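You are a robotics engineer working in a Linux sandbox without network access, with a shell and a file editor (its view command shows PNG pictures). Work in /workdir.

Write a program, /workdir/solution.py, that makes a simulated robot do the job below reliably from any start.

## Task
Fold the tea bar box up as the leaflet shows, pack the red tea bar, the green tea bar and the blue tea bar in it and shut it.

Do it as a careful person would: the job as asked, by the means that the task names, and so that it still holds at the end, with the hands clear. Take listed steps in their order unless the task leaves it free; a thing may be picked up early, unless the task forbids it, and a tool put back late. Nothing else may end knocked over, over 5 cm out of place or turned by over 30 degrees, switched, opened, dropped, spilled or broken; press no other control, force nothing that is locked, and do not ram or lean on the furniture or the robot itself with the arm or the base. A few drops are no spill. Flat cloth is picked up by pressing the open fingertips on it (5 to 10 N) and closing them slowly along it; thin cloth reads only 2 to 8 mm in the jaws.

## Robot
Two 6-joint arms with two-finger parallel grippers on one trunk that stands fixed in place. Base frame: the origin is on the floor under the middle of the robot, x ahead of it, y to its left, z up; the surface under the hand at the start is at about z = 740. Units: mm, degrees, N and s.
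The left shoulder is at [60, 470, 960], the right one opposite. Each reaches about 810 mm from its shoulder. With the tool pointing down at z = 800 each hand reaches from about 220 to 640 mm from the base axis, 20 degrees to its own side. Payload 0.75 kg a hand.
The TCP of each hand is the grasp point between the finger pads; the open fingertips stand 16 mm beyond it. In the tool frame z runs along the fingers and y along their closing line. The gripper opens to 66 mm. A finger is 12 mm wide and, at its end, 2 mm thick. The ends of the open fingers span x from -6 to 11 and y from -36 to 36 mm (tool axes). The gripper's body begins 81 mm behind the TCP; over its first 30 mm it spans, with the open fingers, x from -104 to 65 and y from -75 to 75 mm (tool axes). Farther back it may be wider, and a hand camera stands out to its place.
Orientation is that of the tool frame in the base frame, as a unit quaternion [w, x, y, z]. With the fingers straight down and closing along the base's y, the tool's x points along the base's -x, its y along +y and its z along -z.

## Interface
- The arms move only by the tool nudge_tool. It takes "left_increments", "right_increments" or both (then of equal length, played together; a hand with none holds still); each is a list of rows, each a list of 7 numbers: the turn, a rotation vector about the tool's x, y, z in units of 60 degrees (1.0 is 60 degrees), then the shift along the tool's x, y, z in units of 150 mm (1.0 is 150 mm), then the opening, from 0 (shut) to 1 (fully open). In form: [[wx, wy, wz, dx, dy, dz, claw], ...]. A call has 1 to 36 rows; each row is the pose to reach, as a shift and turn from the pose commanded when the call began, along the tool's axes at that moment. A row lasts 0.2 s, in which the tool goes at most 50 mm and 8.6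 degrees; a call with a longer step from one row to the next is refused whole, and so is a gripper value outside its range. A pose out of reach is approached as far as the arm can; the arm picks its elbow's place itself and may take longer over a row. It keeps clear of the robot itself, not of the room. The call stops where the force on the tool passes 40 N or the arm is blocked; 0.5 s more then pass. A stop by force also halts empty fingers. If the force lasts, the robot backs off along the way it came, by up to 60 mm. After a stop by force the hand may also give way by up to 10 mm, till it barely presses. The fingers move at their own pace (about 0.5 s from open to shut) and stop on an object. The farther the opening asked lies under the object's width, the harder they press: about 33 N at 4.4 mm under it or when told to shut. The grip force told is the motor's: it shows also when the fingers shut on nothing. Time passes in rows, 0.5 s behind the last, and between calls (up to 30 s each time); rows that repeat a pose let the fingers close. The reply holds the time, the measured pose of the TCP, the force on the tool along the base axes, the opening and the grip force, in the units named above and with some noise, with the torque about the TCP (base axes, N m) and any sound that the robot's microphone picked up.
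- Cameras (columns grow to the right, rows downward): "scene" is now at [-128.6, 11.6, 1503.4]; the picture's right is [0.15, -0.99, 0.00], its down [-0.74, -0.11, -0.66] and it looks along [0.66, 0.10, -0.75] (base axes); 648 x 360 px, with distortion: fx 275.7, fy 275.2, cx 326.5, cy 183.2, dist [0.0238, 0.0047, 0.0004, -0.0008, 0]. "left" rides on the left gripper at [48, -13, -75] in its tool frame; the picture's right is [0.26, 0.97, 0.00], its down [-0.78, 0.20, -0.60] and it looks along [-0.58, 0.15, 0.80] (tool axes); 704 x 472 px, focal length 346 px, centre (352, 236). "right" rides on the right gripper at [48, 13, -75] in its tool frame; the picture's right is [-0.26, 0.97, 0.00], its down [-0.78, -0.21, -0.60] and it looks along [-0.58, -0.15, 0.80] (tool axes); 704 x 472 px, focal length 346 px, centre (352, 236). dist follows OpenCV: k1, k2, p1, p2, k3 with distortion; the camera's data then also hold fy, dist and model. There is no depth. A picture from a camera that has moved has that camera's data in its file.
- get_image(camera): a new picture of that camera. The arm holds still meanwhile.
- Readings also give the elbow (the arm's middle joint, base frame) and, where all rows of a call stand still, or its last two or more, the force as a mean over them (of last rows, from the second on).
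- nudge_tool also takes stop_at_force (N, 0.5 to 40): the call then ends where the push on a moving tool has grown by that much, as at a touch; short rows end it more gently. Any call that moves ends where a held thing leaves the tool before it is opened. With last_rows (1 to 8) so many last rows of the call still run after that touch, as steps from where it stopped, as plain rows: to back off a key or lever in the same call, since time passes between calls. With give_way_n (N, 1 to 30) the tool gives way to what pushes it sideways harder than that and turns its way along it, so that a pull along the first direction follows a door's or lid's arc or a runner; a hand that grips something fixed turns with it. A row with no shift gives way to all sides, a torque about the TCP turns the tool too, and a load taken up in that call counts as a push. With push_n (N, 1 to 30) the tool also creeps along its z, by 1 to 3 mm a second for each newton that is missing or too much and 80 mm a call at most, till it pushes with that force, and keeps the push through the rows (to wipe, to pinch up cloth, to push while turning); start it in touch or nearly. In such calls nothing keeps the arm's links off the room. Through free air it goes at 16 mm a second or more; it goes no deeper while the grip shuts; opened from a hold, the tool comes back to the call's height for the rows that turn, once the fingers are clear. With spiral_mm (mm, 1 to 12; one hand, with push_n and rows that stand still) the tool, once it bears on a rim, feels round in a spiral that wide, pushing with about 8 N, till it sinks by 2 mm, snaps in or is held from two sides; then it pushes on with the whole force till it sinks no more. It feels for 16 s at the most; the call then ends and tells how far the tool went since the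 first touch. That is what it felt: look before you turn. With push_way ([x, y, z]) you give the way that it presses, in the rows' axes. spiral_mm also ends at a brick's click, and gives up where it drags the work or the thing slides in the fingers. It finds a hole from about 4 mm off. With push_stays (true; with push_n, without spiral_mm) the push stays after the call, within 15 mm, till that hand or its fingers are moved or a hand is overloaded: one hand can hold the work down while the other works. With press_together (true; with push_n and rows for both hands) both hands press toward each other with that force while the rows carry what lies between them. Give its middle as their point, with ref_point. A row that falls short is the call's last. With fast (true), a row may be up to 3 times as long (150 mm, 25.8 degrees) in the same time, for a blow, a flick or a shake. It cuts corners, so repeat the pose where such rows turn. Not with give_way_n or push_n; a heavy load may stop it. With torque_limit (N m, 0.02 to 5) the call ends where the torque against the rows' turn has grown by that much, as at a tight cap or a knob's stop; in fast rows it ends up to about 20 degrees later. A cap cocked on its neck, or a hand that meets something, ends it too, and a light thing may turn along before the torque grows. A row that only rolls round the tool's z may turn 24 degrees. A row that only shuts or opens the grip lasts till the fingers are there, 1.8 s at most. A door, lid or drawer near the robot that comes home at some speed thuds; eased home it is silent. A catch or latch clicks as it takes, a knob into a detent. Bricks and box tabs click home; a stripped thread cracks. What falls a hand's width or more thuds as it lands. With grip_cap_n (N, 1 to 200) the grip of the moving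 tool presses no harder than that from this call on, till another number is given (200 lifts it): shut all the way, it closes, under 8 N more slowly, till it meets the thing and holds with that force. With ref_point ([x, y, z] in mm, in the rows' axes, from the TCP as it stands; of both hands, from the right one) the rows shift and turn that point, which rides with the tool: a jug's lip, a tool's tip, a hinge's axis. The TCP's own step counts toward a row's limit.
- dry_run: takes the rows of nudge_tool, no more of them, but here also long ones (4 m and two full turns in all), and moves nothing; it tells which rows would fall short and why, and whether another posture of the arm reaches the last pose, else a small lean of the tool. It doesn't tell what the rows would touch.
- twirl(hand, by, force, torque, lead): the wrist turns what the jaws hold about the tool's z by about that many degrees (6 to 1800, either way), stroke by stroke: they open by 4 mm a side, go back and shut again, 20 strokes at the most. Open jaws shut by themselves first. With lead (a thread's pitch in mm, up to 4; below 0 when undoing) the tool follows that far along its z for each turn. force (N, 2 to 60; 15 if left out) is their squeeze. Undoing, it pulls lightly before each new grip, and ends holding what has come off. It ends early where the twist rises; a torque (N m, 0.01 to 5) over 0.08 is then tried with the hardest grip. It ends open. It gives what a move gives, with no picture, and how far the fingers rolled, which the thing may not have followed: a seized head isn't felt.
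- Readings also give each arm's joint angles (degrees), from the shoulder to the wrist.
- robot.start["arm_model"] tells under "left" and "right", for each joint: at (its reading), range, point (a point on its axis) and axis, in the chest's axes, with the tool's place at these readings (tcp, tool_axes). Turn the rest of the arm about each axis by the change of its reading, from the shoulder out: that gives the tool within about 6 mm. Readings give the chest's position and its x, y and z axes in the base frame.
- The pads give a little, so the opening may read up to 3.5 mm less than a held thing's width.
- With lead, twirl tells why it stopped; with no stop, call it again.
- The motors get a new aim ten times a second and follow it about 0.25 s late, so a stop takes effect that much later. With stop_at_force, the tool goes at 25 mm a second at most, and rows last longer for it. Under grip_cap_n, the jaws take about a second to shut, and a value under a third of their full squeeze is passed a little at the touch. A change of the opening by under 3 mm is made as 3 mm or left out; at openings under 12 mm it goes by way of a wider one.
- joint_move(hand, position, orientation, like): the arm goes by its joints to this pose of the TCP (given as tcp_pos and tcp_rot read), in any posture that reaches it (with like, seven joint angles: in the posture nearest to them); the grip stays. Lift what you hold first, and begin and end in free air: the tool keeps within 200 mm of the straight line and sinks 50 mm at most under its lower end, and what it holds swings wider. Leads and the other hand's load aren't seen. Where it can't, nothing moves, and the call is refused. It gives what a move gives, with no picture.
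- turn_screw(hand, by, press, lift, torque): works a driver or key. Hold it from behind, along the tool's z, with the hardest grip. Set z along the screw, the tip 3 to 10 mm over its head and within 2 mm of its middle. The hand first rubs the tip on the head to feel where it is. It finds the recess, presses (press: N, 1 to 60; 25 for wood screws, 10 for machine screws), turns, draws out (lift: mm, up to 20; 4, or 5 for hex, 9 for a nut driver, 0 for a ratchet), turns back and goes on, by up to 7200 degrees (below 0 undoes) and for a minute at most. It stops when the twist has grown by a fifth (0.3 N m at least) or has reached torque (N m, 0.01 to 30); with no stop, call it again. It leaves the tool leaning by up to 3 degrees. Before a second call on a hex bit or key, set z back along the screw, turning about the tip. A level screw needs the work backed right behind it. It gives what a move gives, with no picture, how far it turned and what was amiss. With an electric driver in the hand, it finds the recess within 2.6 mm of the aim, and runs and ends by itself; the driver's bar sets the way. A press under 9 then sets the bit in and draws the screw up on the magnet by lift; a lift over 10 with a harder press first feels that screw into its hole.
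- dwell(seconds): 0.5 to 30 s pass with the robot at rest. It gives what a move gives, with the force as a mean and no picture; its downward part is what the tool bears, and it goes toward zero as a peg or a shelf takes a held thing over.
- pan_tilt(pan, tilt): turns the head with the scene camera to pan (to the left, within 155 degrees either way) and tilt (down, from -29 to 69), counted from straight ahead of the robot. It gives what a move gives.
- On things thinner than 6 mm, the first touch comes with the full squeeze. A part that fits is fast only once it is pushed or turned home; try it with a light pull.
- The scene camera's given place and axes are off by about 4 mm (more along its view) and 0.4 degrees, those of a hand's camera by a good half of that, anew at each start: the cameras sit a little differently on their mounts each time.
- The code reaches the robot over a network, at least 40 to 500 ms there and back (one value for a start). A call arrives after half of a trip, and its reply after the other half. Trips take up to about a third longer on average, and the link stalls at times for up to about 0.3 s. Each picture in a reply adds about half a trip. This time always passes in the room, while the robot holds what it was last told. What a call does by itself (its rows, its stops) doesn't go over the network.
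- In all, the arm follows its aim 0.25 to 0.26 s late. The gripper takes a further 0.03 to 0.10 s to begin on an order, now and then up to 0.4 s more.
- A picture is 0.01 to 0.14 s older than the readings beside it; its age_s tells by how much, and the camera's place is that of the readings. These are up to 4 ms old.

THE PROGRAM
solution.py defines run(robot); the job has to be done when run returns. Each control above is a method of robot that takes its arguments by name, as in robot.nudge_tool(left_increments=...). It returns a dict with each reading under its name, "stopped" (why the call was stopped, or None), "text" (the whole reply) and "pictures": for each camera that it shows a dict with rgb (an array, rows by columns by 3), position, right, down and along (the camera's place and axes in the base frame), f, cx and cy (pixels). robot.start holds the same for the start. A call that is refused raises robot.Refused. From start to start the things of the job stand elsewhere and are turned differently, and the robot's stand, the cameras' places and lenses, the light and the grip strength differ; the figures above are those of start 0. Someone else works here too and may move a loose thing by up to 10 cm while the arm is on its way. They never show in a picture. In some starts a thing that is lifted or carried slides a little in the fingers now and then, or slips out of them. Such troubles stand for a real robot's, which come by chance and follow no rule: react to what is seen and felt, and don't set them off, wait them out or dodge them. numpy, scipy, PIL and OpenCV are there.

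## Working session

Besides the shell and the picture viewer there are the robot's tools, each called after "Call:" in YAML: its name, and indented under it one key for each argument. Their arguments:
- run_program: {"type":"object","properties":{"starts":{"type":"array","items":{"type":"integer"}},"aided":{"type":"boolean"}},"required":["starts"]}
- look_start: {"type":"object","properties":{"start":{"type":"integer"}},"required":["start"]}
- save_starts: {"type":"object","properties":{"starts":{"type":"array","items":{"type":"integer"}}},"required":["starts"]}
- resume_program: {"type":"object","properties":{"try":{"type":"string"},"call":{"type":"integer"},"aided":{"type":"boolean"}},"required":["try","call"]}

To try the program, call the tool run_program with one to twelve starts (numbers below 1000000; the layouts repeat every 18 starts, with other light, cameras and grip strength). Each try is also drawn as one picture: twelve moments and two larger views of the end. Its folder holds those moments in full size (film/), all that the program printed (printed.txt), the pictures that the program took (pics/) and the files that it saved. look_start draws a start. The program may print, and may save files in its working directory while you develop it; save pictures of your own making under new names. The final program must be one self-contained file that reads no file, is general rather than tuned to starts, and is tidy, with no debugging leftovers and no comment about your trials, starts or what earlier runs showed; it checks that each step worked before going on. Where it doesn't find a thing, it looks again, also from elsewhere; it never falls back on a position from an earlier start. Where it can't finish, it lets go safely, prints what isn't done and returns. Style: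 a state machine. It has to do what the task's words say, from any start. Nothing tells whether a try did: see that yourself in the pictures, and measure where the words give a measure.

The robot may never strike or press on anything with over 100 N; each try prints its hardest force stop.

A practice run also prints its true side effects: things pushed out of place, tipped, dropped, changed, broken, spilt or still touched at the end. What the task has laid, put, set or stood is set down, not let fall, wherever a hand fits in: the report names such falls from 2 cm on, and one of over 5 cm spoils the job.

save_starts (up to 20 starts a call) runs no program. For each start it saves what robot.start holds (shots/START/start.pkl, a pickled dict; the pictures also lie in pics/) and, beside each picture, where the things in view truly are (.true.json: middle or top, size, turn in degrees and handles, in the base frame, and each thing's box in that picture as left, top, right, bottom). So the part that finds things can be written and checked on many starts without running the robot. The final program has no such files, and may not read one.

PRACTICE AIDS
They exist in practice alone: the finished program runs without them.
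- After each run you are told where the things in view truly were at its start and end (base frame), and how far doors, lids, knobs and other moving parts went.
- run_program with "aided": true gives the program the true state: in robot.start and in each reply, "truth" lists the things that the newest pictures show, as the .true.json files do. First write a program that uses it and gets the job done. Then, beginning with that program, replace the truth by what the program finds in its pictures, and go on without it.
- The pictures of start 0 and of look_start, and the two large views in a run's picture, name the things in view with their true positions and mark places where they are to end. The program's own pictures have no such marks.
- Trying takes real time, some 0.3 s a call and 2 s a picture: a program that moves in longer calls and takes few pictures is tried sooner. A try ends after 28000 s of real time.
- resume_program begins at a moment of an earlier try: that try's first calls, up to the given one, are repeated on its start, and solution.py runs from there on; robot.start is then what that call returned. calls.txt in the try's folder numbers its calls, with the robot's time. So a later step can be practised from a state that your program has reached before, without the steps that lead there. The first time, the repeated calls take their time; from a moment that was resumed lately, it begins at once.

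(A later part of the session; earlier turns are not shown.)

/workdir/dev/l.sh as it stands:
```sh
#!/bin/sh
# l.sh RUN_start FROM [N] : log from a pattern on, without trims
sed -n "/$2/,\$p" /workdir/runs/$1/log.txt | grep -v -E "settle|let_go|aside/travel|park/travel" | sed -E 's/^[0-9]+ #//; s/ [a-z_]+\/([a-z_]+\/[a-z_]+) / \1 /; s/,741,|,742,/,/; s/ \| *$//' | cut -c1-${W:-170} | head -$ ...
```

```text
truly, at the start (base frame, mm): tea bar box middle [436.0, 105.0, 741.0], turned -10.0 degrees; tea bar middle [316.0, -95.0, 749.0], turned 118.0 degrees; tea bar box inside top [436.0, 107.0, 743.0], turned -10.0 degrees; tea bar middle [429.0, -189.0, 749.0], turned 53.0 degrees; tea bar middle [632.0, -119.0, 749.0], turned 150.0 degrees; tea bar box inner wall middle [410.0, -38.0, 741.0], turned to 0.0 degrees (shut 90.0, open 0.0); tea bar box wall top middle [414.0, -13.0, 741.0], turned to -0.0 degrees (shut 90.0, open 0.0); tea bar box left front ear middle [311.0, 30.0, 741.0], turned to -0.0 degrees (shut 90.0, open 0.0); tea bar box front wall middle [419.0, 12.0, 741.0], turned to -0.0 degrees (shut 90.0, open 0.0); tea bar box left side middle [329.0, 125.0, 741.0], turned to 0.0 degrees (shut 90.0, open 0.0); tea bar box left back ear middle [346.0, 217.0, 741.0], turned to 0.0 degrees (shut 90.0, open 0.0); tea bar box right front ear middle [526.0, -10.0, 741.0], turned to -0.0 degrees (shut 90.0, open 0.0); tea bar box back wall middle [453.0, 198.0, 741.0], turned to -0.0 degrees (shut 90.0, open 0.0); tea bar box left lid wing middle [373.0, 306.0, 741.0], turned to 0.0 degrees (shut 90.0, open 0.0); tea bar box lid middle [469.0, 285.0, 741.0], turned to 0.0 degrees (shut 90.0, open 0.0); tea bar box right side middle [543.0, 85.0, 741.0],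 turned to 0.0 degrees (shut 90.0, open 0.0)
truly, at the end (base frame, mm): tea bar box middle [384.0, 65.0, 742.0], turned 0.0 degrees; tea bar middle [316.0, -252.0, 749.0], turned 118.0 degrees; tea bar box inside top [384.0, 66.0, 743.0], turned 0.0 degrees; tea bar middle [429.0, -244.0, 749.0], turned 53.0 degrees; tea bar middle [632.0, -119.0, 749.0], turned 150.0 degrees; tea bar box lid flap middle [385.0, 333.0, 742.0], turned to 0.0 degrees (shut 90.0, open 0.0); tea bar box left lid wing middle [286.0, 251.0, 742.0], turned to 0.0 degrees (shut 90.0, open 0.0); tea bar box lid middle [385.0, 248.0, 741.0], turned to 0.0 degrees (shut 90.0, open 0.0); tea bar box left back ear middle [315.0, 132.0, 771.0], turned to 92.9 degrees (shut 90.0, open 0.0); tea bar box right lid wing middle [484.0, 250.0, 742.0], turned to 0.0 degrees (shut 90.0, open 0.0); tea bar box inner wall middle [384.0, -54.0, 799.0], turned to 1.3 degrees (shut 90.0, open 0.0); tea bar box back wall middle [385.0, 159.0, 741.0], turned to -0.0 degrees (shut 90.0, open 0.0); tea bar box wall top middle [384.0, -38.0, 779.0], turned to -1.1 degrees (shut 90.0, open 0.0); tea bar box right back ear middle [449.0, 129.0, 767.0], turned to 98.3 degrees (shut 90.0, open 0.0); tea bar box left front ear middle [318.0, -6.0, 772.0], turned to 83.4 degrees (shut 90.0, open 0.0); tea bar box left side middle [291.0, 65.0, 763.0], turned to 72.3 degrees (shut 90.0, open 0.0)
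truly, parts that move: tea bar box inner wall turns from 90 (shut) to 0 (open) degrees: 0 at the start, -9.1 to 16 on the way, 1.3 at the end; tea bar box wall top turns from 90 (shut) to 0 (open) degrees: -0 at the start, -25.3 to 44.6 on the way, -1.1 at the end; tea bar box left front ear turns from 90 (shut) to 0 (open) degrees: -0 at the start, -53.4 to 154.7 on the way, 83.4 at the end; tea bar box front wall turns from 90 (shut) to 0 (open) degrees: -0 at the start, -0.1 to 89.9 on the way, 50.9 at the end; tea bar box left side turns from 90 (shut) to 0 (open) degrees: 0 at the start, 0 to 154.4 on the way, 72.3 at the end; tea bar box left back ear turns from 90 (shut) to 0 (open) degrees: 0 at the start, -53.3 to 172 on the way, 92.9 at the end; tea bar box right front ear turns from 90 (shut) to 0 (open) degrees: -0 at the start, -36.2 to 155.5 on the way, 84.2 at the end; tea bar box back wall turns from 90 (shut) to 0 (open) degrees: -0 at the start, -0.1 to 0.2 on the way, -0 at the end
front_wall: the front wall stands at 62 degrees only
front_wall: the front wall stands at 58 degrees only
front_wall: the front wall stands at 56 degrees only
front_wall: the front wall stands at 65 degrees only
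front_wall: the front wall stands at 62 degrees only
front_wall: the front wall stands at 63 degrees only
Not done: front_wall and what follows.

start 30: the program ran to its end; ended at 719 s after 412 calls; force stops 0; side effects: none; picture: runs/067_start30/film.png
truly, at the start (base frame, mm): tea bar box middle [347.0, 116.0, 741.0], turned -2.0 degrees; tea bar middle [232.0, -123.0, 749.0], turned 3.0 degrees; tea bar box inside top [347.0, 117.0, 743.0], turned -2.0 degrees; tea bar middle [384.0, -225.0, 749.0], turned 9.0 degrees; tea bar middle [487.0, -205.0, 749.0], turned -107.0 degrees; tea bar box inner wall middle [340.0, -30.0, 741.0], turned to 0.0 degrees (shut 90.0, open 0.0); tea bar box front wall middle [343.0, 21.0, 741.0], turned to -0.0 degrees (shut 90.0, open 0.0); tea bar box wall top middle [341.0, -4.0, 741.0], turned to -0.0 degrees (shut 90.0, open 0.0); tea bar box left side middle [237.0, 120.0, 741.0], turned to 0.0 degrees (shut 90.0, open 0.0); tea bar box back wall middle [351.0, 210.0, 741.0], turned to -0.0 degrees (shut 90.0, open 0.0); tea bar box right side middle [456.0, 111.0, 741.0], turned to 0.0 degrees (shut 90.0, open 0.0); tea bar box left front ear middle [234.0, 24.0, 741.0], turned to -0.0 degrees (shut 90.0, open 0.0); tea bar box right front ear middle [451.0, 14.0, 741.0], turned to -0.0 degrees (shut 90.0, open 0.0); tea bar box left back ear middle [242.0, 214.0, 741.0], turned to 0.0 degrees (shut 90.0, open 0.0); tea bar box right back ear middle [459.0, 205.0, 741.0], turned to 0.0 degrees (shut 90.0, open 0.0); tea bar box lid middle [354.0, 299.0, 741.0], turned to -0.0 degrees (shut 90.0, open 0.0)
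truly, at the end (base frame, mm): tea bar box middle [386.0, -47.0, 741.0], turned 2.0 degrees; tea bar box inside top [386.0, -45.0, 743.0], turned 2.0 degrees; tea bar box wall top middle [388.0, -116.0, 787.0], turned to 81.8 degrees (shut 90.0, open 0.0); tea bar box front wall middle [388.0, -119.0, 764.0], turned to 89.4 degrees (shut 90.0, open 0.0); tea bar box inner wall middle [388.0, -112.0, 765.0], turned to 97.2 degrees (shut 90.0, open 0.0); tea bar box lid flap middle [388.0, -107.0, 762.0], turned to 84.3 degrees (shut 90.0, open 0.0); tea bar box back wall middle [383.0, 25.0, 764.0], turned to 87.6 degrees (shut 90.0, open 0.0); tea bar box right back ear middle [444.0, 23.0, 764.0], turned to 91.0 degrees (shut 90.0, open 0.0); tea bar box lid middle [385.0, -40.0, 783.0], turned to 95.3 degrees (shut 90.0, open 0.0); tea bar box left side middle [299.0, -50.0, 764.0], turned to 89.7 degrees (shut 90.0, open 0.0); tea bar box right side middle [472.0, -44.0, 764.0], turned to 90.0 degrees (shut 90.0, open 0.0); tea bar box right lid wing middle [467.0, -39.0, 766.0], turned to 90.7 degrees (shut 90.0, open 0.0); leaflet middle [703.0, 114.0, 873.0], turned -79.0 degrees; seconds bin middle [780.0, -310.0, 770.0], turned -93.0 degrees
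truly, parts that move: tea bar box inner wall turns from 90 (shut) to 0 (open) degrees: 0 at the start, 0 to 109.6 on the way, 97.2 at the end; tea bar box front wall turns from 90 (shut) to 0 (open) degrees: -0 at the start, -0.1 to 91 on the way, 89.4 at the end; tea bar box wall top turns from 90 (shut) to 0 (open) degrees: -0 at the start, -0 to 97.8 on the way, 81.8 at the end; tea bar box left side turns from 90 (shut) to 0 (open) degrees: 0 at the start, 0 to 158.9 on the way, 89.7 at the end; tea bar box back wall turns from 90 (shut) to 0 (open) degrees: -0 at the start, -0.1 to 90.8 on the way, 87.6 at the end; tea bar box right side turns from 90 (shut) to 0 (open) degrees: 0 at the start, 0 to 159.8 on the way, 90 at the end; tea bar box left front ear turns from 90 (shut) to 0 (open) degrees: -0 at the start, -68.7 to 154 on the way, 89.6 at the end; tea bar box right front ear turns from 90 (shut) to 0 (open) degrees: -0 at the start, -35.5 to 156.2 on the way, 89.6 at the end
The box is folded, packed and shut.

start 32: the program ran to its end; ended at 766 s after 463 calls; force stops 0; side effects: none; picture: runs/067_start32/film.png
truly, at the start (base frame, mm): tea bar box middle [354.0, 104.0, 741.0], turned 27.0 degrees; tea bar middle [329.0, -138.0, 749.0], turned 1.0 degrees; tea bar box inside top [353.0, 106.0, 743.0], turned 27.0 degrees; tea bar middle [535.0, -184.0, 749.0], turned 46.0 degrees; tea bar middle [506.0, -79.0, 749.0], turned 65.0 degrees; tea bar box left side middle [256.0, 55.0, 741.0], turned to 0.0 degrees (shut 90.0, open 0.0); tea bar box left back ear middle [214.0, 139.0, 741.0], turned to 0.0 degrees (shut 90.0, open 0.0); tea bar box left front ear middle [300.0, -31.0, 741.0], turned to -0.0 degrees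 (shut 90.0, open 0.0); tea bar box back wall middle [311.0, 189.0, 741.0], turned to -0.0 degrees (shut 90.0, open 0.0); tea bar box front wall middle [396.0, 20.0, 741.0], turned to -0.0 degrees (shut 90.0, open 0.0); tea bar box lid middle [271.0, 268.0, 741.0], turned to -0.0 degrees (shut 90.0, open 0.0); tea bar box inner wall middle [419.0, -26.0, 741.0], turned to 0.0 degrees (shut 90.0, open 0.0); tea bar box wall top middle [408.0, -3.0, 741.0], turned to -0.0 degrees (shut 90.0, open 0.0); tea bar box right side middle [451.0, 154.0, 741.0], turned to 0.0 degrees (shut 90.0, open 0.0); tea bar box right back ear middle [409.0, 237.0, 741.0], turned to 0.0 degrees (shut 90.0, open 0.0); tea bar box right front ear middle [495.0, 67.0, 741.0], turned to -0.0 degrees (shut 90.0, open 0.0)
truly, at the end (base frame, mm): tea bar box middle [390.0, -50.0, 741.0], turned 3.0 degrees; tea bar box wall top middle [394.0, -119.0, 787.0], turned to 80.6 degrees (shut 90.0, open 0.0); tea bar box inner wall middle [393.0, -115.0, 765.0], turned to 98.3 degrees (shut 90.0, open 0.0); tea bar box lid flap middle [393.0, -110.0, 762.0], turned to 84.3 degrees (shut 90.0, open 0.0); tea bar box back wall middle [385.0, 22.0, 764.0], turned to 87.5 degrees (shut 90.0, open 0.0); tea bar box lid middle [389.0, -43.0, 783.0], turned to 95.3 degrees (shut 90.0, open 0.0); tea bar box right back ear middle [446.0, 21.0, 764.0], turned to 90.2 degrees (shut 90.0, open 0.0); tea bar box left side middle [303.0, -56.0, 764.0], turned to 89.7 degrees (shut 90.0, open 0.0); tea bar box right side middle [476.0, -45.0, 764.0], turned to 89.9 degrees (shut 90.0, open 0.0); tea bar box right lid wing middle [472.0, -40.0, 766.0], turned to 87.8 degrees (shut 90.0, open 0.0); leaflet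 middle [738.0, 231.0, 873.0], turned -81.0 degrees; seconds bin middle [780.0, -210.0, 770.0], turned -93.0 degrees
truly, parts that move: tea bar box left side turns from 90 (shut) to 0 (open) degrees: 0 at the start, 0 to 153 on the way, 89.7 at the end; tea bar box left back ear turns from 90 (shut) to 0 (open) degrees: 0 at the start, -48.1 to 172 on the way, 91.8 at the end; tea bar box left front ear turns from 90 (shut) to 0 (open) degrees: -0 at the start, -48.2 to 156.6 on the way, 89.6 at the end; tea bar box back wall turns from 90 (shut) to 0 (open) degrees: -0 at the start, -0.1 to 90.6 on the way, 87.5 at the end; tea bar box front wall turns from 90 (shut) to 0 (open) degrees: -0 at the start, -0 to 91.9 on the way, 89.4 at the end; tea bar box lid turns from 90 (shut) to 0 (open) degrees: -0 at the start, -0.4 to 95.3 on the way, 95.3 at the end; tea bar box inner wall turns from 90 (shut) to 0 (open) degrees: 0 at the start, 0 to 108.6 on the way, 98.3 at the end; tea bar box wall top turns from 90 (shut) to 0 (open) degrees: -0 at the start, -0.2 to 97.4 on the way, 80.6 at the end
The blue bar has slipped out of the jaws.
The box is folded, packed and shut.

start 33: the program ran to its end; ended at 715 s after 418 calls; force stops 0; side effects: none; picture: runs/067_start33/film.png
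truly, at the start (base frame, mm): tea bar box middle [292.0, 172.0, 741.0], turned 2.0 degrees; tea bar middle [337.0, -61.0, 749.0], turned 142.0 degrees; tea bar box inside top [292.0, 174.0, 743.0], turned 2.0 degrees; tea bar middle [454.0, -193.0, 749.0], turned 106.0 degrees; tea bar middle [504.0, -83.0, 749.0], turned 124.0 degrees; tea bar box right back ear middle [398.0, 269.0, 741.0], turned to 0.0 degrees (shut 90.0, open 0.0); tea bar box right side middle [401.0, 176.0, 741.0], turned to 0.0 degrees (shut 90.0, open 0.0); tea bar box back wall middle [289.0, 266.0, 741.0], turned to -0.0 degrees (shut 90.0, open 0.0); tea bar box right lid wing middle [384.0, 361.0, 741.0], turned to 0.0 degrees (shut 90.0, open 0.0); tea bar box right front ear middle [405.0, 79.0, 741.0], turned to -0.0 degrees (shut 90.0, open 0.0); tea bar box lid middle [285.0, 355.0, 741.0], turned to -0.0 degrees (shut 90.0, open 0.0); tea bar box inner wall middle [297.0, 26.0, 741.0], turned to 0.0 degrees (shut 90.0, open 0.0); tea bar box front wall middle [296.0, 78.0, 741.0], turned to -0.0 degrees (shut 90.0, open 0.0); tea bar box wall top middle [296.0, 52.0, 741.0], turned to -0.0 degrees (shut 90.0, open 0.0); tea bar box lid flap middle [282.0, 440.0, 741.0], turned to 0.0 degrees (shut 90.0, open 0.0); leaflet middle [727.0, 208.0, 873.0], turned -86.0 degrees
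truly, at the end (base frame, mm): tea bar box middle [386.0, -46.0, 741.0], turned 3.0 degrees; tea bar box inside top [386.0, -45.0, 743.0], turned 3.0 degrees; tea bar box wall top middle [389.0, -115.0, 787.0], turned to 81.2 degrees (shut 90.0, open 0.0); tea bar box inner wall middle [389.0, -111.0, 765.0], turned to 97.8 degrees (shut 90.0, open 0.0); tea bar box lid flap middle [389.0, -106.0, 762.0], turned to 84.3 degrees (shut 90.0, open 0.0); tea bar box lid middle [386.0, -39.0, 783.0], turned to 95.4 degrees (shut 90.0, open 0.0); tea bar box back wall middle [382.0, 26.0, 764.0], turned to 87.5 degrees (shut 90.0, open 0.0); tea bar box right back ear middle [443.0, 25.0, 764.0], turned to 90.4 degrees (shut 90.0, open 0.0); tea bar box left side middle [299.0, -51.0, 764.0], turned to 89.7 degrees (shut 90.0, open 0.0); tea bar box right side middle [472.0, -42.0, 764.0], turned to 90.0 degrees (shut 90.0, open 0.0); tea bar box right lid wing middle [467.0, -37.0, 766.0], turned to 90.7 degrees (shut 90.0, open 0.0); leaflet middle [727.0, 208.0, 873.0], turned -86.0 degrees; seconds bin middle [780.0, -210.0, 770.0], turned -93.0 degrees
truly, parts that move: tea bar box right back ear turns from 90 (shut) to 0 (open) degrees: 0 at the start, -74.1 to 172 on the way, 90.4 at the end; tea bar box right side turns from 90 (shut) to 0 (open) degrees: 0 at the start, 0 to 159.8 on the way, 90 at the end; tea bar box back wall turns from 90 (shut) to 0 (open) degrees: -0 at the start, -0.1 to 90.7 on the way, 87.5 at the end; tea bar box right lid wing turns from 90 (shut) to 0 (open) degrees: 0 at the start, 0 to 172 on the way, 90.7 at the end; tea bar box right front ear turns from 90 (shut) to 0 (open) degrees: -0 at the start, -35.5 to 152.7 on the way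, 89.6 at the end; tea bar box lid turns from 90 (shut) to 0 (open) degrees: -0 at the start, -0.6 to 95.4 on the way, 95.4 at the end; tea bar box inner wall turns from 90 (shut) to 0 (open) degrees: 0 at the start, 0 to 106.7 on the way, 97.8 at the end; tea bar box front wall turns from 90 (shut) to 0 (open) degrees: -0 at the start, -0.1 to 91.3 on the way, 89.4 at the end
The box is folded, packed and shut.

start 34: the program ran to its end; ended at 758 s after 396 calls; force stops 0; side effects: none; picture: runs/067_start34/film.png
truly, at the start (base frame, mm): tea bar box middle [370.0, 164.0, 741.0], turned 16.0 degrees; tea bar middle [289.0, -91.0, 749.0], turned -22.0 degrees; tea bar box inside top [369.0, 166.0, 743.0], turned 16.0 degrees; tea bar middle [456.0, -192.0, 749.0], turned 135.0 degrees; tea bar middle [571.0, -163.0, 749.0], turned -160.0 degrees; tea bar box front wall middle [396.0, 73.0, 741.0], turned to -0.0 degrees (shut 90.0, open 0.0); tea bar box right side middle [475.0, 194.0, 741.0], turned to 0.0 degrees (shut 90.0, open 0.0); tea bar box back wall middle [344.0, 255.0, 741.0], turned to -0.0 degrees (shut 90.0, open 0.0); tea bar box wall top middle [403.0, 49.0, 741.0], turned to -0.0 degrees (shut 90.0, open 0.0); tea bar box right front ear middle [501.0, 101.0, 741.0], turned to -0.0 degrees (shut 90.0, open 0.0); tea bar box left side middle [265.0, 134.0, 741.0], turned to 0.0 degrees (shut 90.0, open 0.0); tea bar box right back ear middle [448.0, 284.0, 741.0], turned to 0.0 degrees (shut 90.0, open 0.0); tea bar box inner wall middle [410.0, 24.0, 741.0], turned to 0.0 degrees (shut 90.0, open 0.0); tea bar box left front ear middle [292.0, 41.0, 741.0], turned to -0.0 degrees (shut 90.0, open 0.0); tea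 bar box left back ear middle [239.0, 224.0, 741.0], turned to 0.0 degrees (shut 90.0, open 0.0); tea bar box lid middle [319.0, 340.0, 741.0], turned to 0.0 degrees (shut 90.0, open 0.0)
truly, at the end (base frame, mm): tea bar box middle [392.0, -45.0, 741.0], turned 1.0 degrees; tea bar box wall top middle [393.0, -114.0, 787.0], turned to 81.6 degrees (shut 90.0, open 0.0); tea bar box inner wall middle [393.0, -110.0, 765.0], turned to 97.4 degrees (shut 90.0, open 0.0); tea bar box lid flap middle [393.0, -106.0, 762.0], turned to 84.2 degrees (shut 90.0, open 0.0); tea bar box back wall middle [391.0, 27.0, 764.0], turned to 87.4 degrees (shut 90.0, open 0.0); tea bar box lid middle [392.0, -38.0, 783.0], turned to 95.4 degrees (shut 90.0, open 0.0); tea bar box right back ear middle [452.0, 24.0, 764.0], turned to 89.8 degrees (shut 90.0, open 0.0); tea bar box left side middle [305.0, -47.0, 764.0], turned to 89.7 degrees (shut 90.0, open 0.0); tea bar box right side middle [478.0, -44.0, 764.0], turned to 90.0 degrees (shut 90.0, open 0.0); tea bar box right lid wing middle [475.0, -39.0, 766.0], turned to 87.7 degrees (shut 90.0, open 0.0); leaflet middle [713.0, 246.0, 873.0], turned -80.0 degrees
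truly, parts that move: tea bar box front wall turns from 90 (shut) to 0 (open) degrees: -0 at the start, -0.1 to 91.3 on the way, 89.4 at the end; tea bar box right side turns from 90 (shut) to 0 (open) degrees: 0 at the start, 0 to 156.9 on the way, 90 at the end; tea bar box back wall turns from 90 (shut) to 0 (open) degrees: -0 at the start, -0.1 to 90.7 on the way, 87.4 at the end; tea bar box wall top turns from 90 (shut) to 0 (open) degrees: -0 at the start, -0.2 to 98 on the way, 81.6 at the end; tea bar box right front ear turns from 90 (shut) to 0 (open) degrees: -0 at the start, -34.3 to 154.3 on the way, 89.6 at the end; tea bar box left side turns from 90 (shut) to 0 (open) degrees: 0 at the start, 0 to 152.7 on the way, 89.7 at the end; tea bar box right back ear turns from 90 (shut) to 0 (open) degrees: 0 at the start, -62.1 to 172 on the way, 89.8 at the end; tea bar box inner wall turns from 90 (shut) to 0 (open) degrees: 0 at the start, 0 to 108.9 on the way, 97.4 at the end
The box is folded, packed and shut.

start 22: the program ran to its end; ended at 657 s after 386 calls; force stops 0; side effects: none; picture: runs/067_start22/film.png
truly, at the start (base frame, mm): tea bar box middle [404.0, 11.0, 741.0], turned -6.0 degrees; tea bar middle [405.0, -271.0, 749.0], turned 91.0 degrees; tea bar box inside top [405.0, 13.0, 743.0], turned -6.0 degrees; tea bar middle [597.0, -99.0, 749.0], turned -78.0 degrees; tea bar middle [518.0, -218.0, 749.0], turned -51.0 degrees; tea bar box left back ear middle [305.0, 115.0, 741.0], turned to 0.0 degrees (shut 90.0, open 0.0); tea bar box left side middle [296.0, 22.0, 741.0], turned to 0.0 degrees (shut 90.0, open 0.0); tea bar box inner wall middle [390.0, -134.0, 741.0], turned to 0.0 degrees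 (shut 90.0, open 0.0); tea bar box left lid wing middle [325.0, 206.0, 741.0], turned to 0.0 degrees (shut 90.0, open 0.0); tea bar box wall top middle [393.0, -109.0, 741.0], turned to -0.0 degrees (shut 90.0, open 0.0); tea bar box back wall middle [414.0, 105.0, 741.0], turned to -0.0 degrees (shut 90.0, open 0.0); tea bar box left front ear middle [286.0, -74.0, 741.0], turned to -0.0 degrees (shut 90.0, open 0.0); tea bar box right front ear middle [503.0, -96.0, 741.0], turned to -0.0 degrees (shut 90.0, open 0.0); tea bar box front wall middle [395.0, -83.0, 741.0], turned to -0.0 degrees (shut 90.0, open 0.0); tea bar box lid middle [423.0, 193.0, 741.0], turned to -0.0 degrees (shut 90.0, open 0.0); tea bar box right back ear middle [522.0, 93.0, 741.0], turned to 0.0 degrees (shut 90.0, open 0.0)
truly, at the end (base frame, mm): tea bar box middle [383.0, -56.0, 741.0], turned 3.0 degrees; tea bar box wall top middle [386.0, -124.0, 787.0], turned to 82.7 degrees (shut 90.0, open 0.0); tea bar box inner wall middle [386.0, -121.0, 765.0], turned to 97.8 degrees (shut 90.0, open 0.0); tea bar box lid flap middle [386.0, -117.0, 763.0], turned to 83.0 degrees (shut 90.0, open 0.0); tea bar box lid middle [382.0, -49.0, 784.0], turned to 94.9 degrees (shut 90.0, open 0.0); tea bar box back wall middle [379.0, 17.0, 764.0], turned to 87.4 degrees (shut 90.0, open 0.0); tea bar box right back ear middle [440.0, 16.0, 764.0], turned to 89.5 degrees (shut 90.0, open 0.0); tea bar box left side middle [296.0, -61.0, 764.0], turned to 89.5 degrees (shut 90.0, open 0.0); tea bar box right side middle [469.0, -51.0, 764.0], turned to 89.5 degrees (shut 90.0, open 0.0); tea bar box right lid wing middle [465.0, -47.0, 767.0], turned to 89.7 degrees (shut 90.0, open 0.0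); leaflet middle [703.0, 202.0, 873.0], turned -71.0 degrees
truly, parts that move: tea bar box left back ear turns from 90 (shut) to 0 (open) degrees: 0 at the start, -46 to 172 on the way, 91.2 at the end; tea bar box left side turns from 90 (shut) to 0 (open) degrees: 0 at the start, 0 to 152.4 on the way, 89.5 at the end; tea bar box inner wall turns from 90 (shut) to 0 (open) degrees: 0 at the start, 0 to 108.4 on the way, 97.8 at the end; tea bar box left lid wing turns from 90 (shut) to 0 (open) degrees: 0 at the start, 0 to 172 on the way, 88.8 at the end; tea bar box wall top turns from 90 (shut) to 0 (open) degrees: -0 at the start, -0 to 98.4 on the way, 82.7 at the end; tea bar box back wall turns from 90 (shut) to 0 (open) degrees: -0 at the start, -0.1 to 90.6 on the way, 87.4 at the end; tea bar box left front ear turns from 90 (shut) to 0 (open) degrees: -0 at the start, -46 to 156.5 on the way, 89.6 at the end; tea bar box right front ear turns from 90 (shut) to 0 (open) degrees: -0 at the start, -34.5 to 155.2 on the way, 89.6 at the end
sliding the blue bar: the right hand did not touch down where it should
The box is folded, packed and shut.

start 31: the program ran to its end; ended at 978 s after 506 calls; force stops 0; side effects: none; picture: runs/067_start31/film.png
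truly, at the start (base frame, mm): tea bar box middle [267.0, 55.0, 741.0], turned 34.0 degrees; tea bar middle [339.0, -284.0, 749.0], turned 172.0 degrees; tea bar box inside top [266.0, 57.0, 743.0], turned 34.0 degrees; tea bar middle [337.0, -198.0, 749.0], turned -144.0 degrees; tea bar middle [488.0, -203.0, 749.0], turned 143.0 degrees; tea bar box front wall middle [319.0, -23.0, 741.0], turned to -0.0 degrees (shut 90.0, open 0.0); tea bar box wall top middle [334.0, -45.0, 741.0], turned to -0.0 degrees (shut 90.0, open 0.0); tea bar box inner wall middle [348.0, -66.0, 741.0], turned to 0.0 degrees (shut 90.0, open 0.0); tea bar box right side middle [358.0, 116.0, 741.0], turned to 0.0 degrees (shut 90.0, open 0.0); tea bar box right front ear middle [411.0, 35.0, 741.0], turned to -0.0 degrees (shut 90.0, open 0.0); tea bar box left front ear middle [230.0, -86.0, 741.0], turned to -0.0 degrees (shut 90.0, open 0.0); tea bar box back wall middle [215.0, 134.0, 741.0], turned to -0.0 degrees (shut 90.0, open 0.0); tea bar box right back ear middle [306.0, 194.0, 741.0], turned to 0.0 degrees (shut 90.0, open 0.0); tea bar box lid middle [165.0, 208.0, 741.0], turned to -0.0 degrees (shut 90.0, open 0.0); tea bar box right lid wing middle [246.0, 265.0, 741.0], turned to 0.0 degrees (shut 90.0, open 0.0); leaflet middle [616.0, 200.0, 873.0], turned -97.0 degrees
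truly, at the end (base frame, mm): tea bar box middle [372.0, -48.0, 741.0], turned 1.0 degrees; tea bar box inside top [372.0, -46.0, 743.0], turned 1.0 degrees; tea bar box wall top middle [373.0, -117.0, 787.0], turned to 81.7 degrees (shut 90.0, open 0.0); tea bar box front wall middle [373.0, -120.0, 764.0], turned to 89.4 degrees (shut 90.0, open 0.0); tea bar box inner wall middle [373.0, -113.0, 765.0], turned to 97.3 degrees (shut 90.0, open 0.0); tea bar box lid flap middle [373.0, -108.0, 762.0], turned to 84.2 degrees (shut 90.0, open 0.0); tea bar box back wall middle [371.0, 25.0, 764.0], turned to 87.4 degrees (shut 90.0, open 0.0); leaflet middle [624.0, 201.0, 873.0], turned -95.0 degrees; tea bar box lid middle [372.0, -41.0, 783.0], turned to 95.4 degrees (shut 90.0, open 0.0); tea bar box right back ear middle [432.0, 21.0, 764.0], turned to 90.1 degrees (shut 90.0, open 0.0); tea bar box left side middle [285.0, -50.0, 764.0], turned to 89.7 degrees (shut 90.0, open 0.0); tea bar box right side middle [458.0, -47.0, 764.0], turned to 90.6 degrees (shut 90.0, open 0.0); tea bar box right lid wing middle [453.0, -42.0, 766.0], turned to 92.0 degrees (shut 90.0, open 0.0); seconds bin middle [730.0, -310.0, 770.0], turned -93.0 degrees
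truly, parts that move: tea bar box front wall turns from 90 (shut) to 0 (open) degrees: -0 at the start, -0.1 to 91.8 on the way, 89.4 at the end; tea bar box wall top turns from 90 (shut) to 0 (open) degrees: -0 at the start, -0.1 to 98 on the way, 81.7 at the end; tea bar box inner wall turns from 90 (shut) to 0 (open) degrees: 0 at the start, 0 to 108.5 on the way, 97.3 at the end; tea bar box right side turns from 90 (shut) to 0 (open) degrees: 0 at the start, 0 to 160.1 on the way, 90.6 at the end; tea bar box right front ear turns from 90 (shut) to 0 (open) degrees: -0 at the start, -36.5 to 154.4 on the way, 89.6 at the end; tea bar box left front ear turns from 90 (shut) to 0 (open) degrees: -0 at the start, -64.8 to 157.2 on the way, 89.6 at the end; tea bar box back wall turns from 90 (shut) to 0 (open) degrees: -0 at the start, -0.6 to 90.7 on the way, 87.4 at the end; tea bar box right back ear turns from 90 (shut) to 0 (open) degrees: 0 at the start, -75.1 to 172 on the way, 90.1 at the end
place_blank: the box does not slide to its place
The box is folded, packed and shut.

start 35: the program ran to its end; ended at 672 s after 391 calls; force stops 0; side effects: none; picture: runs/067_start35/film.png
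truly, at the start (base frame, mm): tea bar box middle [327.0, 184.0, 741.0], turned 22.0 degrees; tea bar middle [378.0, -71.0, 749.0], turned 102.0 degrees; tea bar box inside top [326.0, 185.0, 743.0], turned 22.0 degrees; tea bar middle [474.0, -131.0, 749.0], turned 55.0 degrees; tea bar middle [587.0, -91.0, 749.0], turned -147.0 degrees; tea bar box right side middle [428.0, 225.0, 741.0], turned to 0.0 degrees (shut 90.0, open 0.0); tea bar box back wall middle [292.0, 271.0, 741.0], turned to -0.0 degrees (shut 90.0, open 0.0); tea bar box right back ear middle [393.0, 311.0, 741.0], turned to 0.0 degrees (shut 90.0, open 0.0); tea bar box front wall middle [362.0, 96.0, 741.0], turned to -0.0 degrees (shut 90.0, open 0.0); tea bar box right front ear middle [464.0, 135.0, 741.0], turned to -0.0 degrees (shut 90.0, open 0.0); tea bar box wall top middle [371.0, 72.0, 741.0], turned to -0.0 degrees (shut 90.0, open 0.0); tea bar box left side middle [225.0, 143.0, 741.0], turned to 0.0 degrees (shut 90.0, open 0.0); tea bar box inner wall middle [381.0, 49.0, 741.0], turned to -0.0 degrees (shut 90.0, open 0.0); tea bar box lid middle [258.0, 354.0, 741.0], turned to -0.0 degrees (shut 90.0, open 0.0); tea bar box right lid wing middle [349.0, 393.0, 741.0], turned to 0.0 degrees (shut 90.0, open 0.0); tea bar box left front ear middle [262.0, 54.0, 741.0], turned to -0.0 degrees (shut 90.0, open 0.0)
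truly, at the end (base frame, mm): tea bar box middle [385.0, -46.0, 741.0], turned 1.0 degrees; tea bar box inside top [385.0, -44.0, 743.0], turned 1.0 degrees; tea bar box wall top middle [386.0, -115.0, 787.0], turned to 80.4 degrees (shut 90.0, open 0.0); tea bar box front wall middle [387.0, -118.0, 764.0], turned to 89.4 degrees (shut 90.0, open 0.0); tea bar box inner wall middle [386.0, -111.0, 765.0], turned to 98.7 degrees (shut 90.0, open 0.0); tea bar box lid flap middle [386.0, -106.0, 762.0], turned to 84.2 degrees (shut 90.0, open 0.0); tea bar box back wall middle [384.0, 26.0, 764.0], turned to 87.4 degrees (shut 90.0, open 0.0); tea bar box lid middle [385.0, -39.0, 783.0], turned to 95.4 degrees (shut 90.0, open 0.0); tea bar box right back ear middle [446.0, 23.0, 764.0], turned to 89.4 degrees (shut 90.0, open 0.0); tea bar box left side middle [299.0, -47.0, 764.0], turned to 89.7 degrees (shut 90.0, open 0.0); tea bar box right side middle [472.0, -45.0, 764.0], turned to 89.8 degrees (shut 90.0, open 0.0); tea bar box right lid wing middle [467.0, -40.0, 766.0], turned to 91.4 degrees (shut 90.0, open 0.0); leaflet middle [700.0, 237.0, 873.0], turned -101.0 degrees
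truly, parts that move: tea bar box right side turns from 90 (shut) to 0 (open) degrees: 0 at the start, 0 to 159.6 on the way, 89.8 at the end; tea bar box back wall turns from 90 (shut) to 0 (open) degrees: -0 at the start, -0.3 to 90.7 on the way, 87.4 at the end; tea bar box right back ear turns from 90 (shut) to 0 (open) degrees: 0 at the start, -72.7 to 172 on the way, 89.4 at the end; tea bar box front wall turns from 90 (shut) to 0 (open) degrees: -0 at the start, -0 to 91.7 on the way, 89.4 at the end; tea bar box right front ear turns from 90 (shut) to 0 (open) degrees: -0 at the start, -35.1 to 154.3 on the way, 89.6 at the end; tea bar box wall top turns from 90 (shut) to 0 (open) degrees: -0 at the start, -0.2 to 98 on the way, 80.4 at the end; tea bar box left side turns from 90 (shut) to 0 (open) degrees: 0 at the start, 0 to 154.4 on the way, 89.7 at the end; tea bar box inner wall turns from 90 (shut) to 0 (open) degrees: -0 at the start, -0 to 109 on the way, 98.7 at the end
The box is folded, packed and shut.

start 20: the program ran to its end; ended at 794 s after 398 calls; force stops 0; side effects: none; picture: runs/067_start20/film.png
truly, at the start (base frame, mm): tea bar box middle [389.0, 95.0, 741.0], turned -15.0 degrees; tea bar middle [337.0, -179.0, 749.0], turned 78.0 degrees; tea bar box inside top [389.0, 97.0, 743.0], turned -15.0 degrees; tea bar middle [648.0, -231.0, 749.0], turned -93.0 degrees; tea bar middle [455.0, -183.0, 749.0], turned 139.0 degrees; tea bar box left side middle [283.0, 123.0, 741.0], turned to 0.0 degrees (shut 90.0, open 0.0); tea bar box front wall middle [364.0, 4.0, 741.0], turned to -0.0 degrees (shut 90.0, open 0.0); tea bar box inner wall middle [351.0, -46.0, 741.0], turned to 0.0 degrees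 (shut 90.0, open 0.0); tea bar box left front ear middle [258.0, 30.0, 741.0], turned to -0.0 degrees (shut 90.0, open 0.0); tea bar box wall top middle [358.0, -21.0, 741.0], turned to -0.0 degrees (shut 90.0, open 0.0); tea bar box back wall middle [413.0, 186.0, 741.0], turned to -0.0 degrees (shut 90.0, open 0.0); tea bar box left back ear middle [308.0, 214.0, 741.0], turned to 0.0 degrees (shut 90.0, open 0.0); tea bar box right side middle [494.0, 67.0, 741.0], turned to 0.0 degrees (shut 90.0, open 0.0); tea bar box right front ear middle [469.0, -27.0, 741.0], turned to -0.0 degrees (shut 90.0, open 0.0); tea bar box right back ear middle [518.0, 157.0, 741.0], turned to 0.0 degrees (shut 90.0, open 0.0); tea bar box lid middle [436.0, 272.0, 741.0], turned to -0.0 degrees (shut 90.0, open 0.0)
truly, at the end (base frame, mm): tea bar box middle [379.0, -57.0, 741.0], turned 1.0 degrees; tea bar box inside top [379.0, -55.0, 743.0], turned 1.0 degrees; tea bar box wall top middle [380.0, -125.0, 787.0], turned to 81.1 degrees (shut 90.0, open 0.0); tea bar box inner wall middle [380.0, -121.0, 765.0], turned to 97.9 degrees (shut 90.0, open 0.0); tea bar box lid flap middle [380.0, -117.0, 762.0], turned to 84.2 degrees (shut 90.0, open 0.0); tea bar box back wall middle [378.0, 16.0, 764.0], turned to 87.4 degrees (shut 90.0, open 0.0); tea bar box lid middle [379.0, -50.0, 783.0], turned to 95.4 degrees (shut 90.0, open 0.0); tea bar box right back ear middle [440.0, 12.0, 764.0], turned to 89.4 degrees (shut 90.0, open 0.0); tea bar box left side middle [292.0, -58.0, 764.0], turned to 89.7 degrees (shut 90.0, open 0.0); tea bar box right side middle [466.0, -56.0, 764.0], turned to 89.9 degrees (shut 90.0, open 0.0); tea bar box right lid wing middle [461.0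, -51.0, 766.0], turned to 90.8 degrees (shut 90.0, open 0.0); leaflet middle [775.0, 182.0, 873.0], turned -77.0 degrees
truly, parts that move: tea bar box left side turns from 90 (shut) to 0 (open) degrees: 0 at the start, 0 to 155.7 on the way, 89.7 at the end; tea bar box front wall turns from 90 (shut) to 0 (open) degrees: -0 at the start, -0.1 to 92.4 on the way, 89.4 at the end; tea bar box inner wall turns from 90 (shut) to 0 (open) degrees: 0 at the start, 0 to 109 on the way, 97.9 at the end; tea bar box left front ear turns from 90 (shut) to 0 (open) degrees: -0 at the start, -57.5 to 157.5 on the way, 89.6 at the end; tea bar box wall top turns from 90 (shut) to 0 (open) degrees: -0 at the start, -0.3 to 98.6 on the way, 81.1 at the end; tea bar box back wall turns from 90 (shut) to 0 (open) degrees: -0 at the start, -0.5 to 90.6 on the way, 87.4 at the end; tea bar box left back ear turns from 90 (shut) to 0 (open) degrees: 0 at the start, -57.5 to 172 on the way, 90.1 at the end; tea bar box right side turns from 90 (shut) to 0 (open) degrees: 0 at the start, 0 to 150.9 on the way, 89.9 at the end
The box is folded, packed and shut.
```

```bash
cd /workdir; tail -n 32 runs/067_start28/log.txt | cut -c1-170; echo; for s in 19 24 29 30 32 33 34 22 31 35 20; do echo "$s: $(grep -c STATE runs/067_start$s/log.txt) states; $(grep -E '!!' runs/067_start$s/log.txt | cut -c1-70 | sort | uniq -c | tr '\n' ';')"; done
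```

```text
                                   ~~~~~~~^~~~~~~~~~~~~~~~~~~~~~~~
TypeError: unsupported operand type(s) for +: 'NoneType' and 'float'

During handling of the above exception, another exception occurred:

Traceback (most recent call last):
  File "solution.py", line 1905, in run
    try: s.run(state)
         ~~~~~^^^^^^^
  File "solution.py", line 1121, in run
    state = getattr(self, state)()
  File "solution.py", line 1895, in w_state
    return f(s)
  File "solution.py", line 1175, in place_blank
    self.eyes.calibrate(self.box, views + [self.eyes.look("scene")])
    ~~~~~~~~~~~~~~~~~~~^^^^^^^^^^^^^^^^^^^^^^^^^^^^^^^^^^^^^^^^^^^^^
  File "solution.py", line 1869, in w_cal
    m=[abs(misses([v.trace(blank,5)])) for v in views if v.camera is c]
                   ~~~~~~~^^^^^^^^^
  File "solution.py", line 662, in trace
    eye, frames = self.pose, thing.frames()
                  ^^^^^^^^^
  File "solution.py", line 622, in pose
    return self.tool @ mount @ self.camera.seat if self.camera.arm else self.given @ mount
           ^^^^^^^^^
  File "solution.py", line 617, in tool
    return self.camera.arm.forward(self.q + self.camera.arm.offset)
                                   ~~~~~~~^~~~~~~~~~~~~~~~~~~~~~~~
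TypeError: unsupported operand type(s) for +: 'NoneType' and 'float'

124 #72 END
124 #73 SEE end [383.7  76.4  -2.4] err[-1.6 -0.3  0.4]

19: 12 states;       1 !! The box is folded, packed and shut.;
24: 12 states;       1 !! The box is folded, packed and shut.;
29: 12 states;       1 !! Not done: front_wall and what follows.;      1 !! front_wall: the front wall stands at 56 degrees only;      1 !! front_wall: the front wall stands at 58 degrees only;      2 !! front_wall: the front wall stands at 62 degrees only;      1 !! front_wall: the front wall stands at 63 degrees only;      1 !! front_wall: the front wall stands at 65 degrees only;
30: 12 states;       1 !! The box is folded, packed and shut.;
32: 12 states;       1 !! The blue bar has slipped out of the jaws.;      1 !! The box is folded, packed and shut.;
33: 12 states;       1 !! The box is folded, packed and shut.;
34: 12 states;       1 !! The box is folded, packed and shut.;
22: 12 states;       1 !! The box is folded, packed and shut.;      1 !! sliding the blue bar: the right hand did not touch down where it sh;
31: 13 states;       1 !! The box is folded, packed and shut.;      1 !! place_blank: the box does not slide to its place;
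35: 12 states;       1 !! The box is folded, packed and shut.;
20: 12 states;       1 !! The box is folded, packed and shut.;
```

```bash
cd /workdir; W=170 dev/l.sh 067_start29 "STATE sides" 400 | grep -vE "approach|press|release|drag|let_go|travel|lift|fold_ear" | sed -E 's/ R\([^|]*\|/ |/;' | sed '/STATE front_wall/,$d' | cut -c1-150 | tail -42; W=170 dev/l.sh 067_start29 "STATE front_wall" 62 | grep -vE "press|release|drag|let_go|travel|lift" | sed -E 's/ L\([^|]*\|/ |/; s/front_wall\///' | cut -c1-160 | head -40
```

```text
67 STATE sides
72 SEE sides/hold_for [385.5  70.1  -1.8] err[-2.3  0.7 -0.1]
75 fold_up/lever L(99,36,3) e(0,-1,0) F(10,1,11) w66 R(-16,-19,3) e(0,1,-1) F(-4,4,25) w66
76 fold_up/lever L(85,40,26) e(-1,4,-9) F(16,-2,1) w66 | FS=29 box(382,70,1,0) 
77 fold_up/lever L(106,36,18) e(-1,0,0) F(-4,3,0) w66 | FS=10 
78 SEE sides/fold_up [380.6  70.4   0. ] err[-1.   0.6 -0.6] FS=15/10
79 sides/fold_up L(103,39,4) e(1,2,-4) F(4,-4,-1) w66
80 sides/fold_up L(52,37,25) e(-1,0,-9) F(7,-4,3) w23 | FS=135 
81 sides/fold_up L(51,37,23) e(7,0,-1) F(8,-5,6) w23 | FS=138 FBE=-5 
82 sides/fold_up L(49,37,22) e(6,0,-1) F(10,-4,8) w24 | FS=141 FBE=-13 
83 sides/fold_up L(48,37,20) e(6,0,0) F(10,-4,13) w24 | FS=145 FBE=-23 
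84 sides/fold_up L(47,37,19) e(6,0,0) F(10,-5,16) w24 | FS=149 FBE=-36 
85 sides/fold_up L(44,37,14) e(3,0,-5) F(11,-6,14) w24 | FS=160 FBE=-74 
86 sides/fold_up L(84,36,100) e(0,-1,-2) F(0,1,-2) w22 | FS=90 FBE=-36 
88 SEE sides/check_fold [379.5  71.    0.6] err[-1.7  1.  -0.1] FS=93/90 FFE=-30 FBE=-38/-36
95 SEE sides/hold_for [379.4  71.    0.6] err[-1.8  0.8 -0.1] FS=92/90 FFE=-30 FBE=-38/-36
98 fold_up/lever L(-99,36,4) e(0,0,0) F(-16,2,8) w66 R(18,-20,3) e(2,0,-2) F(7,3,26) w66
99 fold_up/lever L(-89,36,33) e(-3,0,-2) F(-12,2,1) w66 | NS=40 
100 fold_up/lever L(-104,36,18) e(2,0,1) F(0,0,1) w66 | NS=16 
101 SEE sides/fold_up [379.2  70.8   0.4] err[-2.2  1.  -0.2] NS=15/16 FS=92/90 FFE=-30 FBE=-38/-36
102 sides/fold_up L(-103,34,9) e(0,-3,1) F(0,1,1) w66
103 sides/fold_up L(-54,34,34) e(-1,-3,0) F(-4,2,2) w22 | NS=126 
104 sides/fold_up L(-50,34,31) e(-1,-2,0) F(-4,1,4) w22 | NS=134 
105 sides/fold_up L(-47,34,28) e(-1,-3,1) F(-8,4,10) w22 | NS=140 NFE=-8 NBE=-8 
106 sides/fold_up L(-44,34,25) e(-1,-2,1) F(-8,3,17) w22 | NS=146 NFE=-24 NBE=-24 
107 sides/fold_up L(-42,34,20) e(0,-2,0) F(-7,0,17) w22 | NS=154 NFE=-53 NBE=-53 
108 sides/fold_up L(-80,37,103) e(3,1,2) F(0,1,-1) w22 | NS=85 NFE=-33 NBE=-33 
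110 SEE sides/check_fold [379.2  70.4   0.7] err[-2.2  0.6  0.1] NS=86/85 NFE=-32/-33 NBE=-33/-33 FS=92/90 FFE=-30 FBE=-37/-36
110 STATE front_ears
117 SEE front_ears/hold_for [378.6  70.5   0.6] err[-1.   1.1  0.3] NS=86/85 NFE=-32 NBE=-33/-33 FS=91/90 FFE=-31 FBE=-37/-36
125 SEE front_ears/check_fold [377.5  70.    0.4] err[-2.3  0.2 -0.4] NS=83/82 NFE=84/84 NBE=-33/-33 FS=90/90 FFE=-33 FBE=-37/-36
133 SEE front_ears/check_fold [378.1  70.    0.5] err[-1.5  0.2 -0.1] NS=83/82 NFE=85 NBE=-33/-33 FS=89/89 FFE=84/84 FBE=-37/-36
133 STATE back_ears
142 SEE back_ears/hold_for [377.5  70.4   0.4] err[-0.9 -0.2 -0. ] NS=83/82 NFE=85/84 NBE=-33 FS=89/89 FFE=84/84 FBE=-37
  REC stopped in row 16 (left hand): the held thing left the tool; the commanded pose is now the measured one
147 w_rec/recover | FS=89 FBE=172 
150 SEE back_ears/check_fold [377.5  70.5   0.7] err[-1.1  0.1  0.4] NS=83/82 NFE=85/84 NBE=-33 FS=88/86 FFE=84/84 FBE=99/99
163 SEE hold_for/place_for [383.   65.2   0.4] err[-0.6  1.8  0.1] NS=83 NFE=85/83 NBE=-33/-33 FS=87 FFE=84/84 FBE=99
167 SEE back_ears/hold_for [382.6  64.6   0.4] err[-1.   1.2  0.1] NS=83/82 NFE=85/83 NBE=-33 FS=87/86 FFE=84/84 FBE=99/98
174 SEE back_ears/check_fold [382.1  63.    0.5] err[-2.3  0.2  0.2] NS=83/82 NFE=85/83 NBE=94/93 FS=86/86 FFE=84/84 FBE=99
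174 STATE front_wall
180 SEE hold_for [381.8  63.2   0.4] err[-1.8  0.6  0. ] NS=83/82 NFE=85/83 NBE=94/93 FS=86/86 FFE=84/84 FBE=99/98
183 raise_front/lever L(2,32,4) e(2,0,-1) F(2,5,23) w0 R(-46,-152,4) e(-1,2,0) F(-2,-11,4) w32
184 raise_front/lever | WT=45 IW=16 
185 raise_front/lever | WT=18 IW=2 
186 roll_front/raise_front R(-41,-174,4) e(4,-1,0) F(0,-1,1) w0 | WT=16 
187 roll_front/raise_front R(-39,-84,58) e(6,-5,0) F(-1,-5,1) w66 | FW=39 WT=21 IW=3 
188 roll_front/bend R(-41,-69,40) e(4,-7,-6) F(0,-2,0) w66 | FW=42 
189 roll_front/bend R(-40,-59,39) e(4,-6,-5) F(0,-5,2) w53 | FW=65 FFE=86 
  REC stopped in row 9 (right hand): the held thing left the tool; the commanded pose is now the measured one
191 w_rec/recover | FW=74 WT=-12 IW=-7 NS=81 NFE=86 FS=84 box(383,65,0,0) 
191 roll_front/bend R(-42,-73,39) e(0,0,0) F(0,-1,1) w18
192 roll_front/bend R(-40,-70,29) e(5,-5,-7) F(5,6,11) w28 | FW=60 WT=-2 IW=-1 NS=91 NFE=88 
193 roll_front/bend R(-47,-60,15) e(-3,-6,-7) F(-3,-5,1) w37 | FW=72 WT=7 IW=2 NS=85 
194 roll_front/follow R(-44,-60,11) e(1,-6,-3) F(-3,-5,1) w37 | FW=76 WT=8 
195 follow/insist R(-44,-60,10) e(1,-5,-3) F(-3,-5,1) w37 | FFE=87 
196 follow/insist R(-43,-56,10) e(1,-2,-3) F(-1,-3,1) w37 | FW=79 WT=6 
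197 follow/insist R(-43,-56,11) e(1,-2,-3) F(-1,-6,-2) w37
198 roll_front/follow R(-42,-54,9) e(2,3,2) F(0,-1,1) w32 | FW=84 WT=3 
199 follow/insist R(-42,-55,8) e(2,2,2) F(3,1,5) w32
200 follow/insist R(-43,-56,8) e(2,1,2) F(4,2,6) w31 | FW=82 WT=5 
201 follow/insist R(-45,-58,8) e(-1,-1,1) F(1,-4,4) w31 | FW=80 
202 seat_front R(-45,-65,9) e(0,3,0) F(4,5,2) w5 | FW=90 WT=-4 IW=-2 FFE=90 
203 seat_front R(-45,-65,9) e(0,3,6) F(-1,-2,22) w6
204 seat_front R(-45,-64,18) e(-1,3,0) F(1,2,-2) w16 | FW=83 WT=3 IW=1 
205 seat_front R(-45,-66,18) e(-1,2,1) F(3,4,0) w7 | FW=87 
206 seat_front R(-46,-66,9) e(-2,2,6) F(-2,-3,23) w7 | FW=84 
207 seat_front R(-46,-65,16) e(-1,2,-1) F(2,1,-3) w15 | FW=81 
208 seat_front R(-46,-65,17) e(-1,3,0) F(3,6,-0) w6 | FW=90 
209 seat_front R(-46,-65,9) e(-1,3,6) F(-1,-2,29) w6 | NS=88 
210 seat_front R(-46,-64,89) e(-2,1,-1) F(-1,-2,-2) w22 | FW=82 WT=6 box(381,66,0,0) 
212 SEE check_fold [380.1  66.6   0.4] err[-1.3  0.2  0.1] FW=62/82 WT=80/6 IW=100/2 NS=83/86 NFE=85/89 NBE=94/93 FS=86/84 FFE=85/88 FBE=99/98
!! front_wall: the front wall stands at 62 degrees only
220 STATE front_wall
225 SEE hold_for [379.4  67.5   0.2] err[-1.4 -0.1  0. ] FW=60/50 WT=80/2 IW=100/1 NS=83/86 NFE=85/84 NBE=94/93 FS=85/84 FFE=85/84 FBE=99/98
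226 roll_front/approach R(-42,-89,39) e(3,1,1) F(-2,-2,1) w66
227 roll_front R(-41,-50,44) e(4,-2,-1) F(-3,-7,2) w66 | FW=78 NS=84 NFE=88 FFE=88 
228 roll_front R(-41,-57,43) e(3,-3,-2) F(3,0,-1) w51 | FW=76 
229 roll_front/bend R(-43,-74,41) e(2,-6,-8) F(0,-2,-2) w16 | FW=74 WT=-15 IW=-6 
230 roll_front/bend R(-52,-79,9) e(-7,-12,-28) F(0,1,5) w22 | FW=51 WT=-3 IW=-2 NS=86 NFE=85 FFE=84 
```

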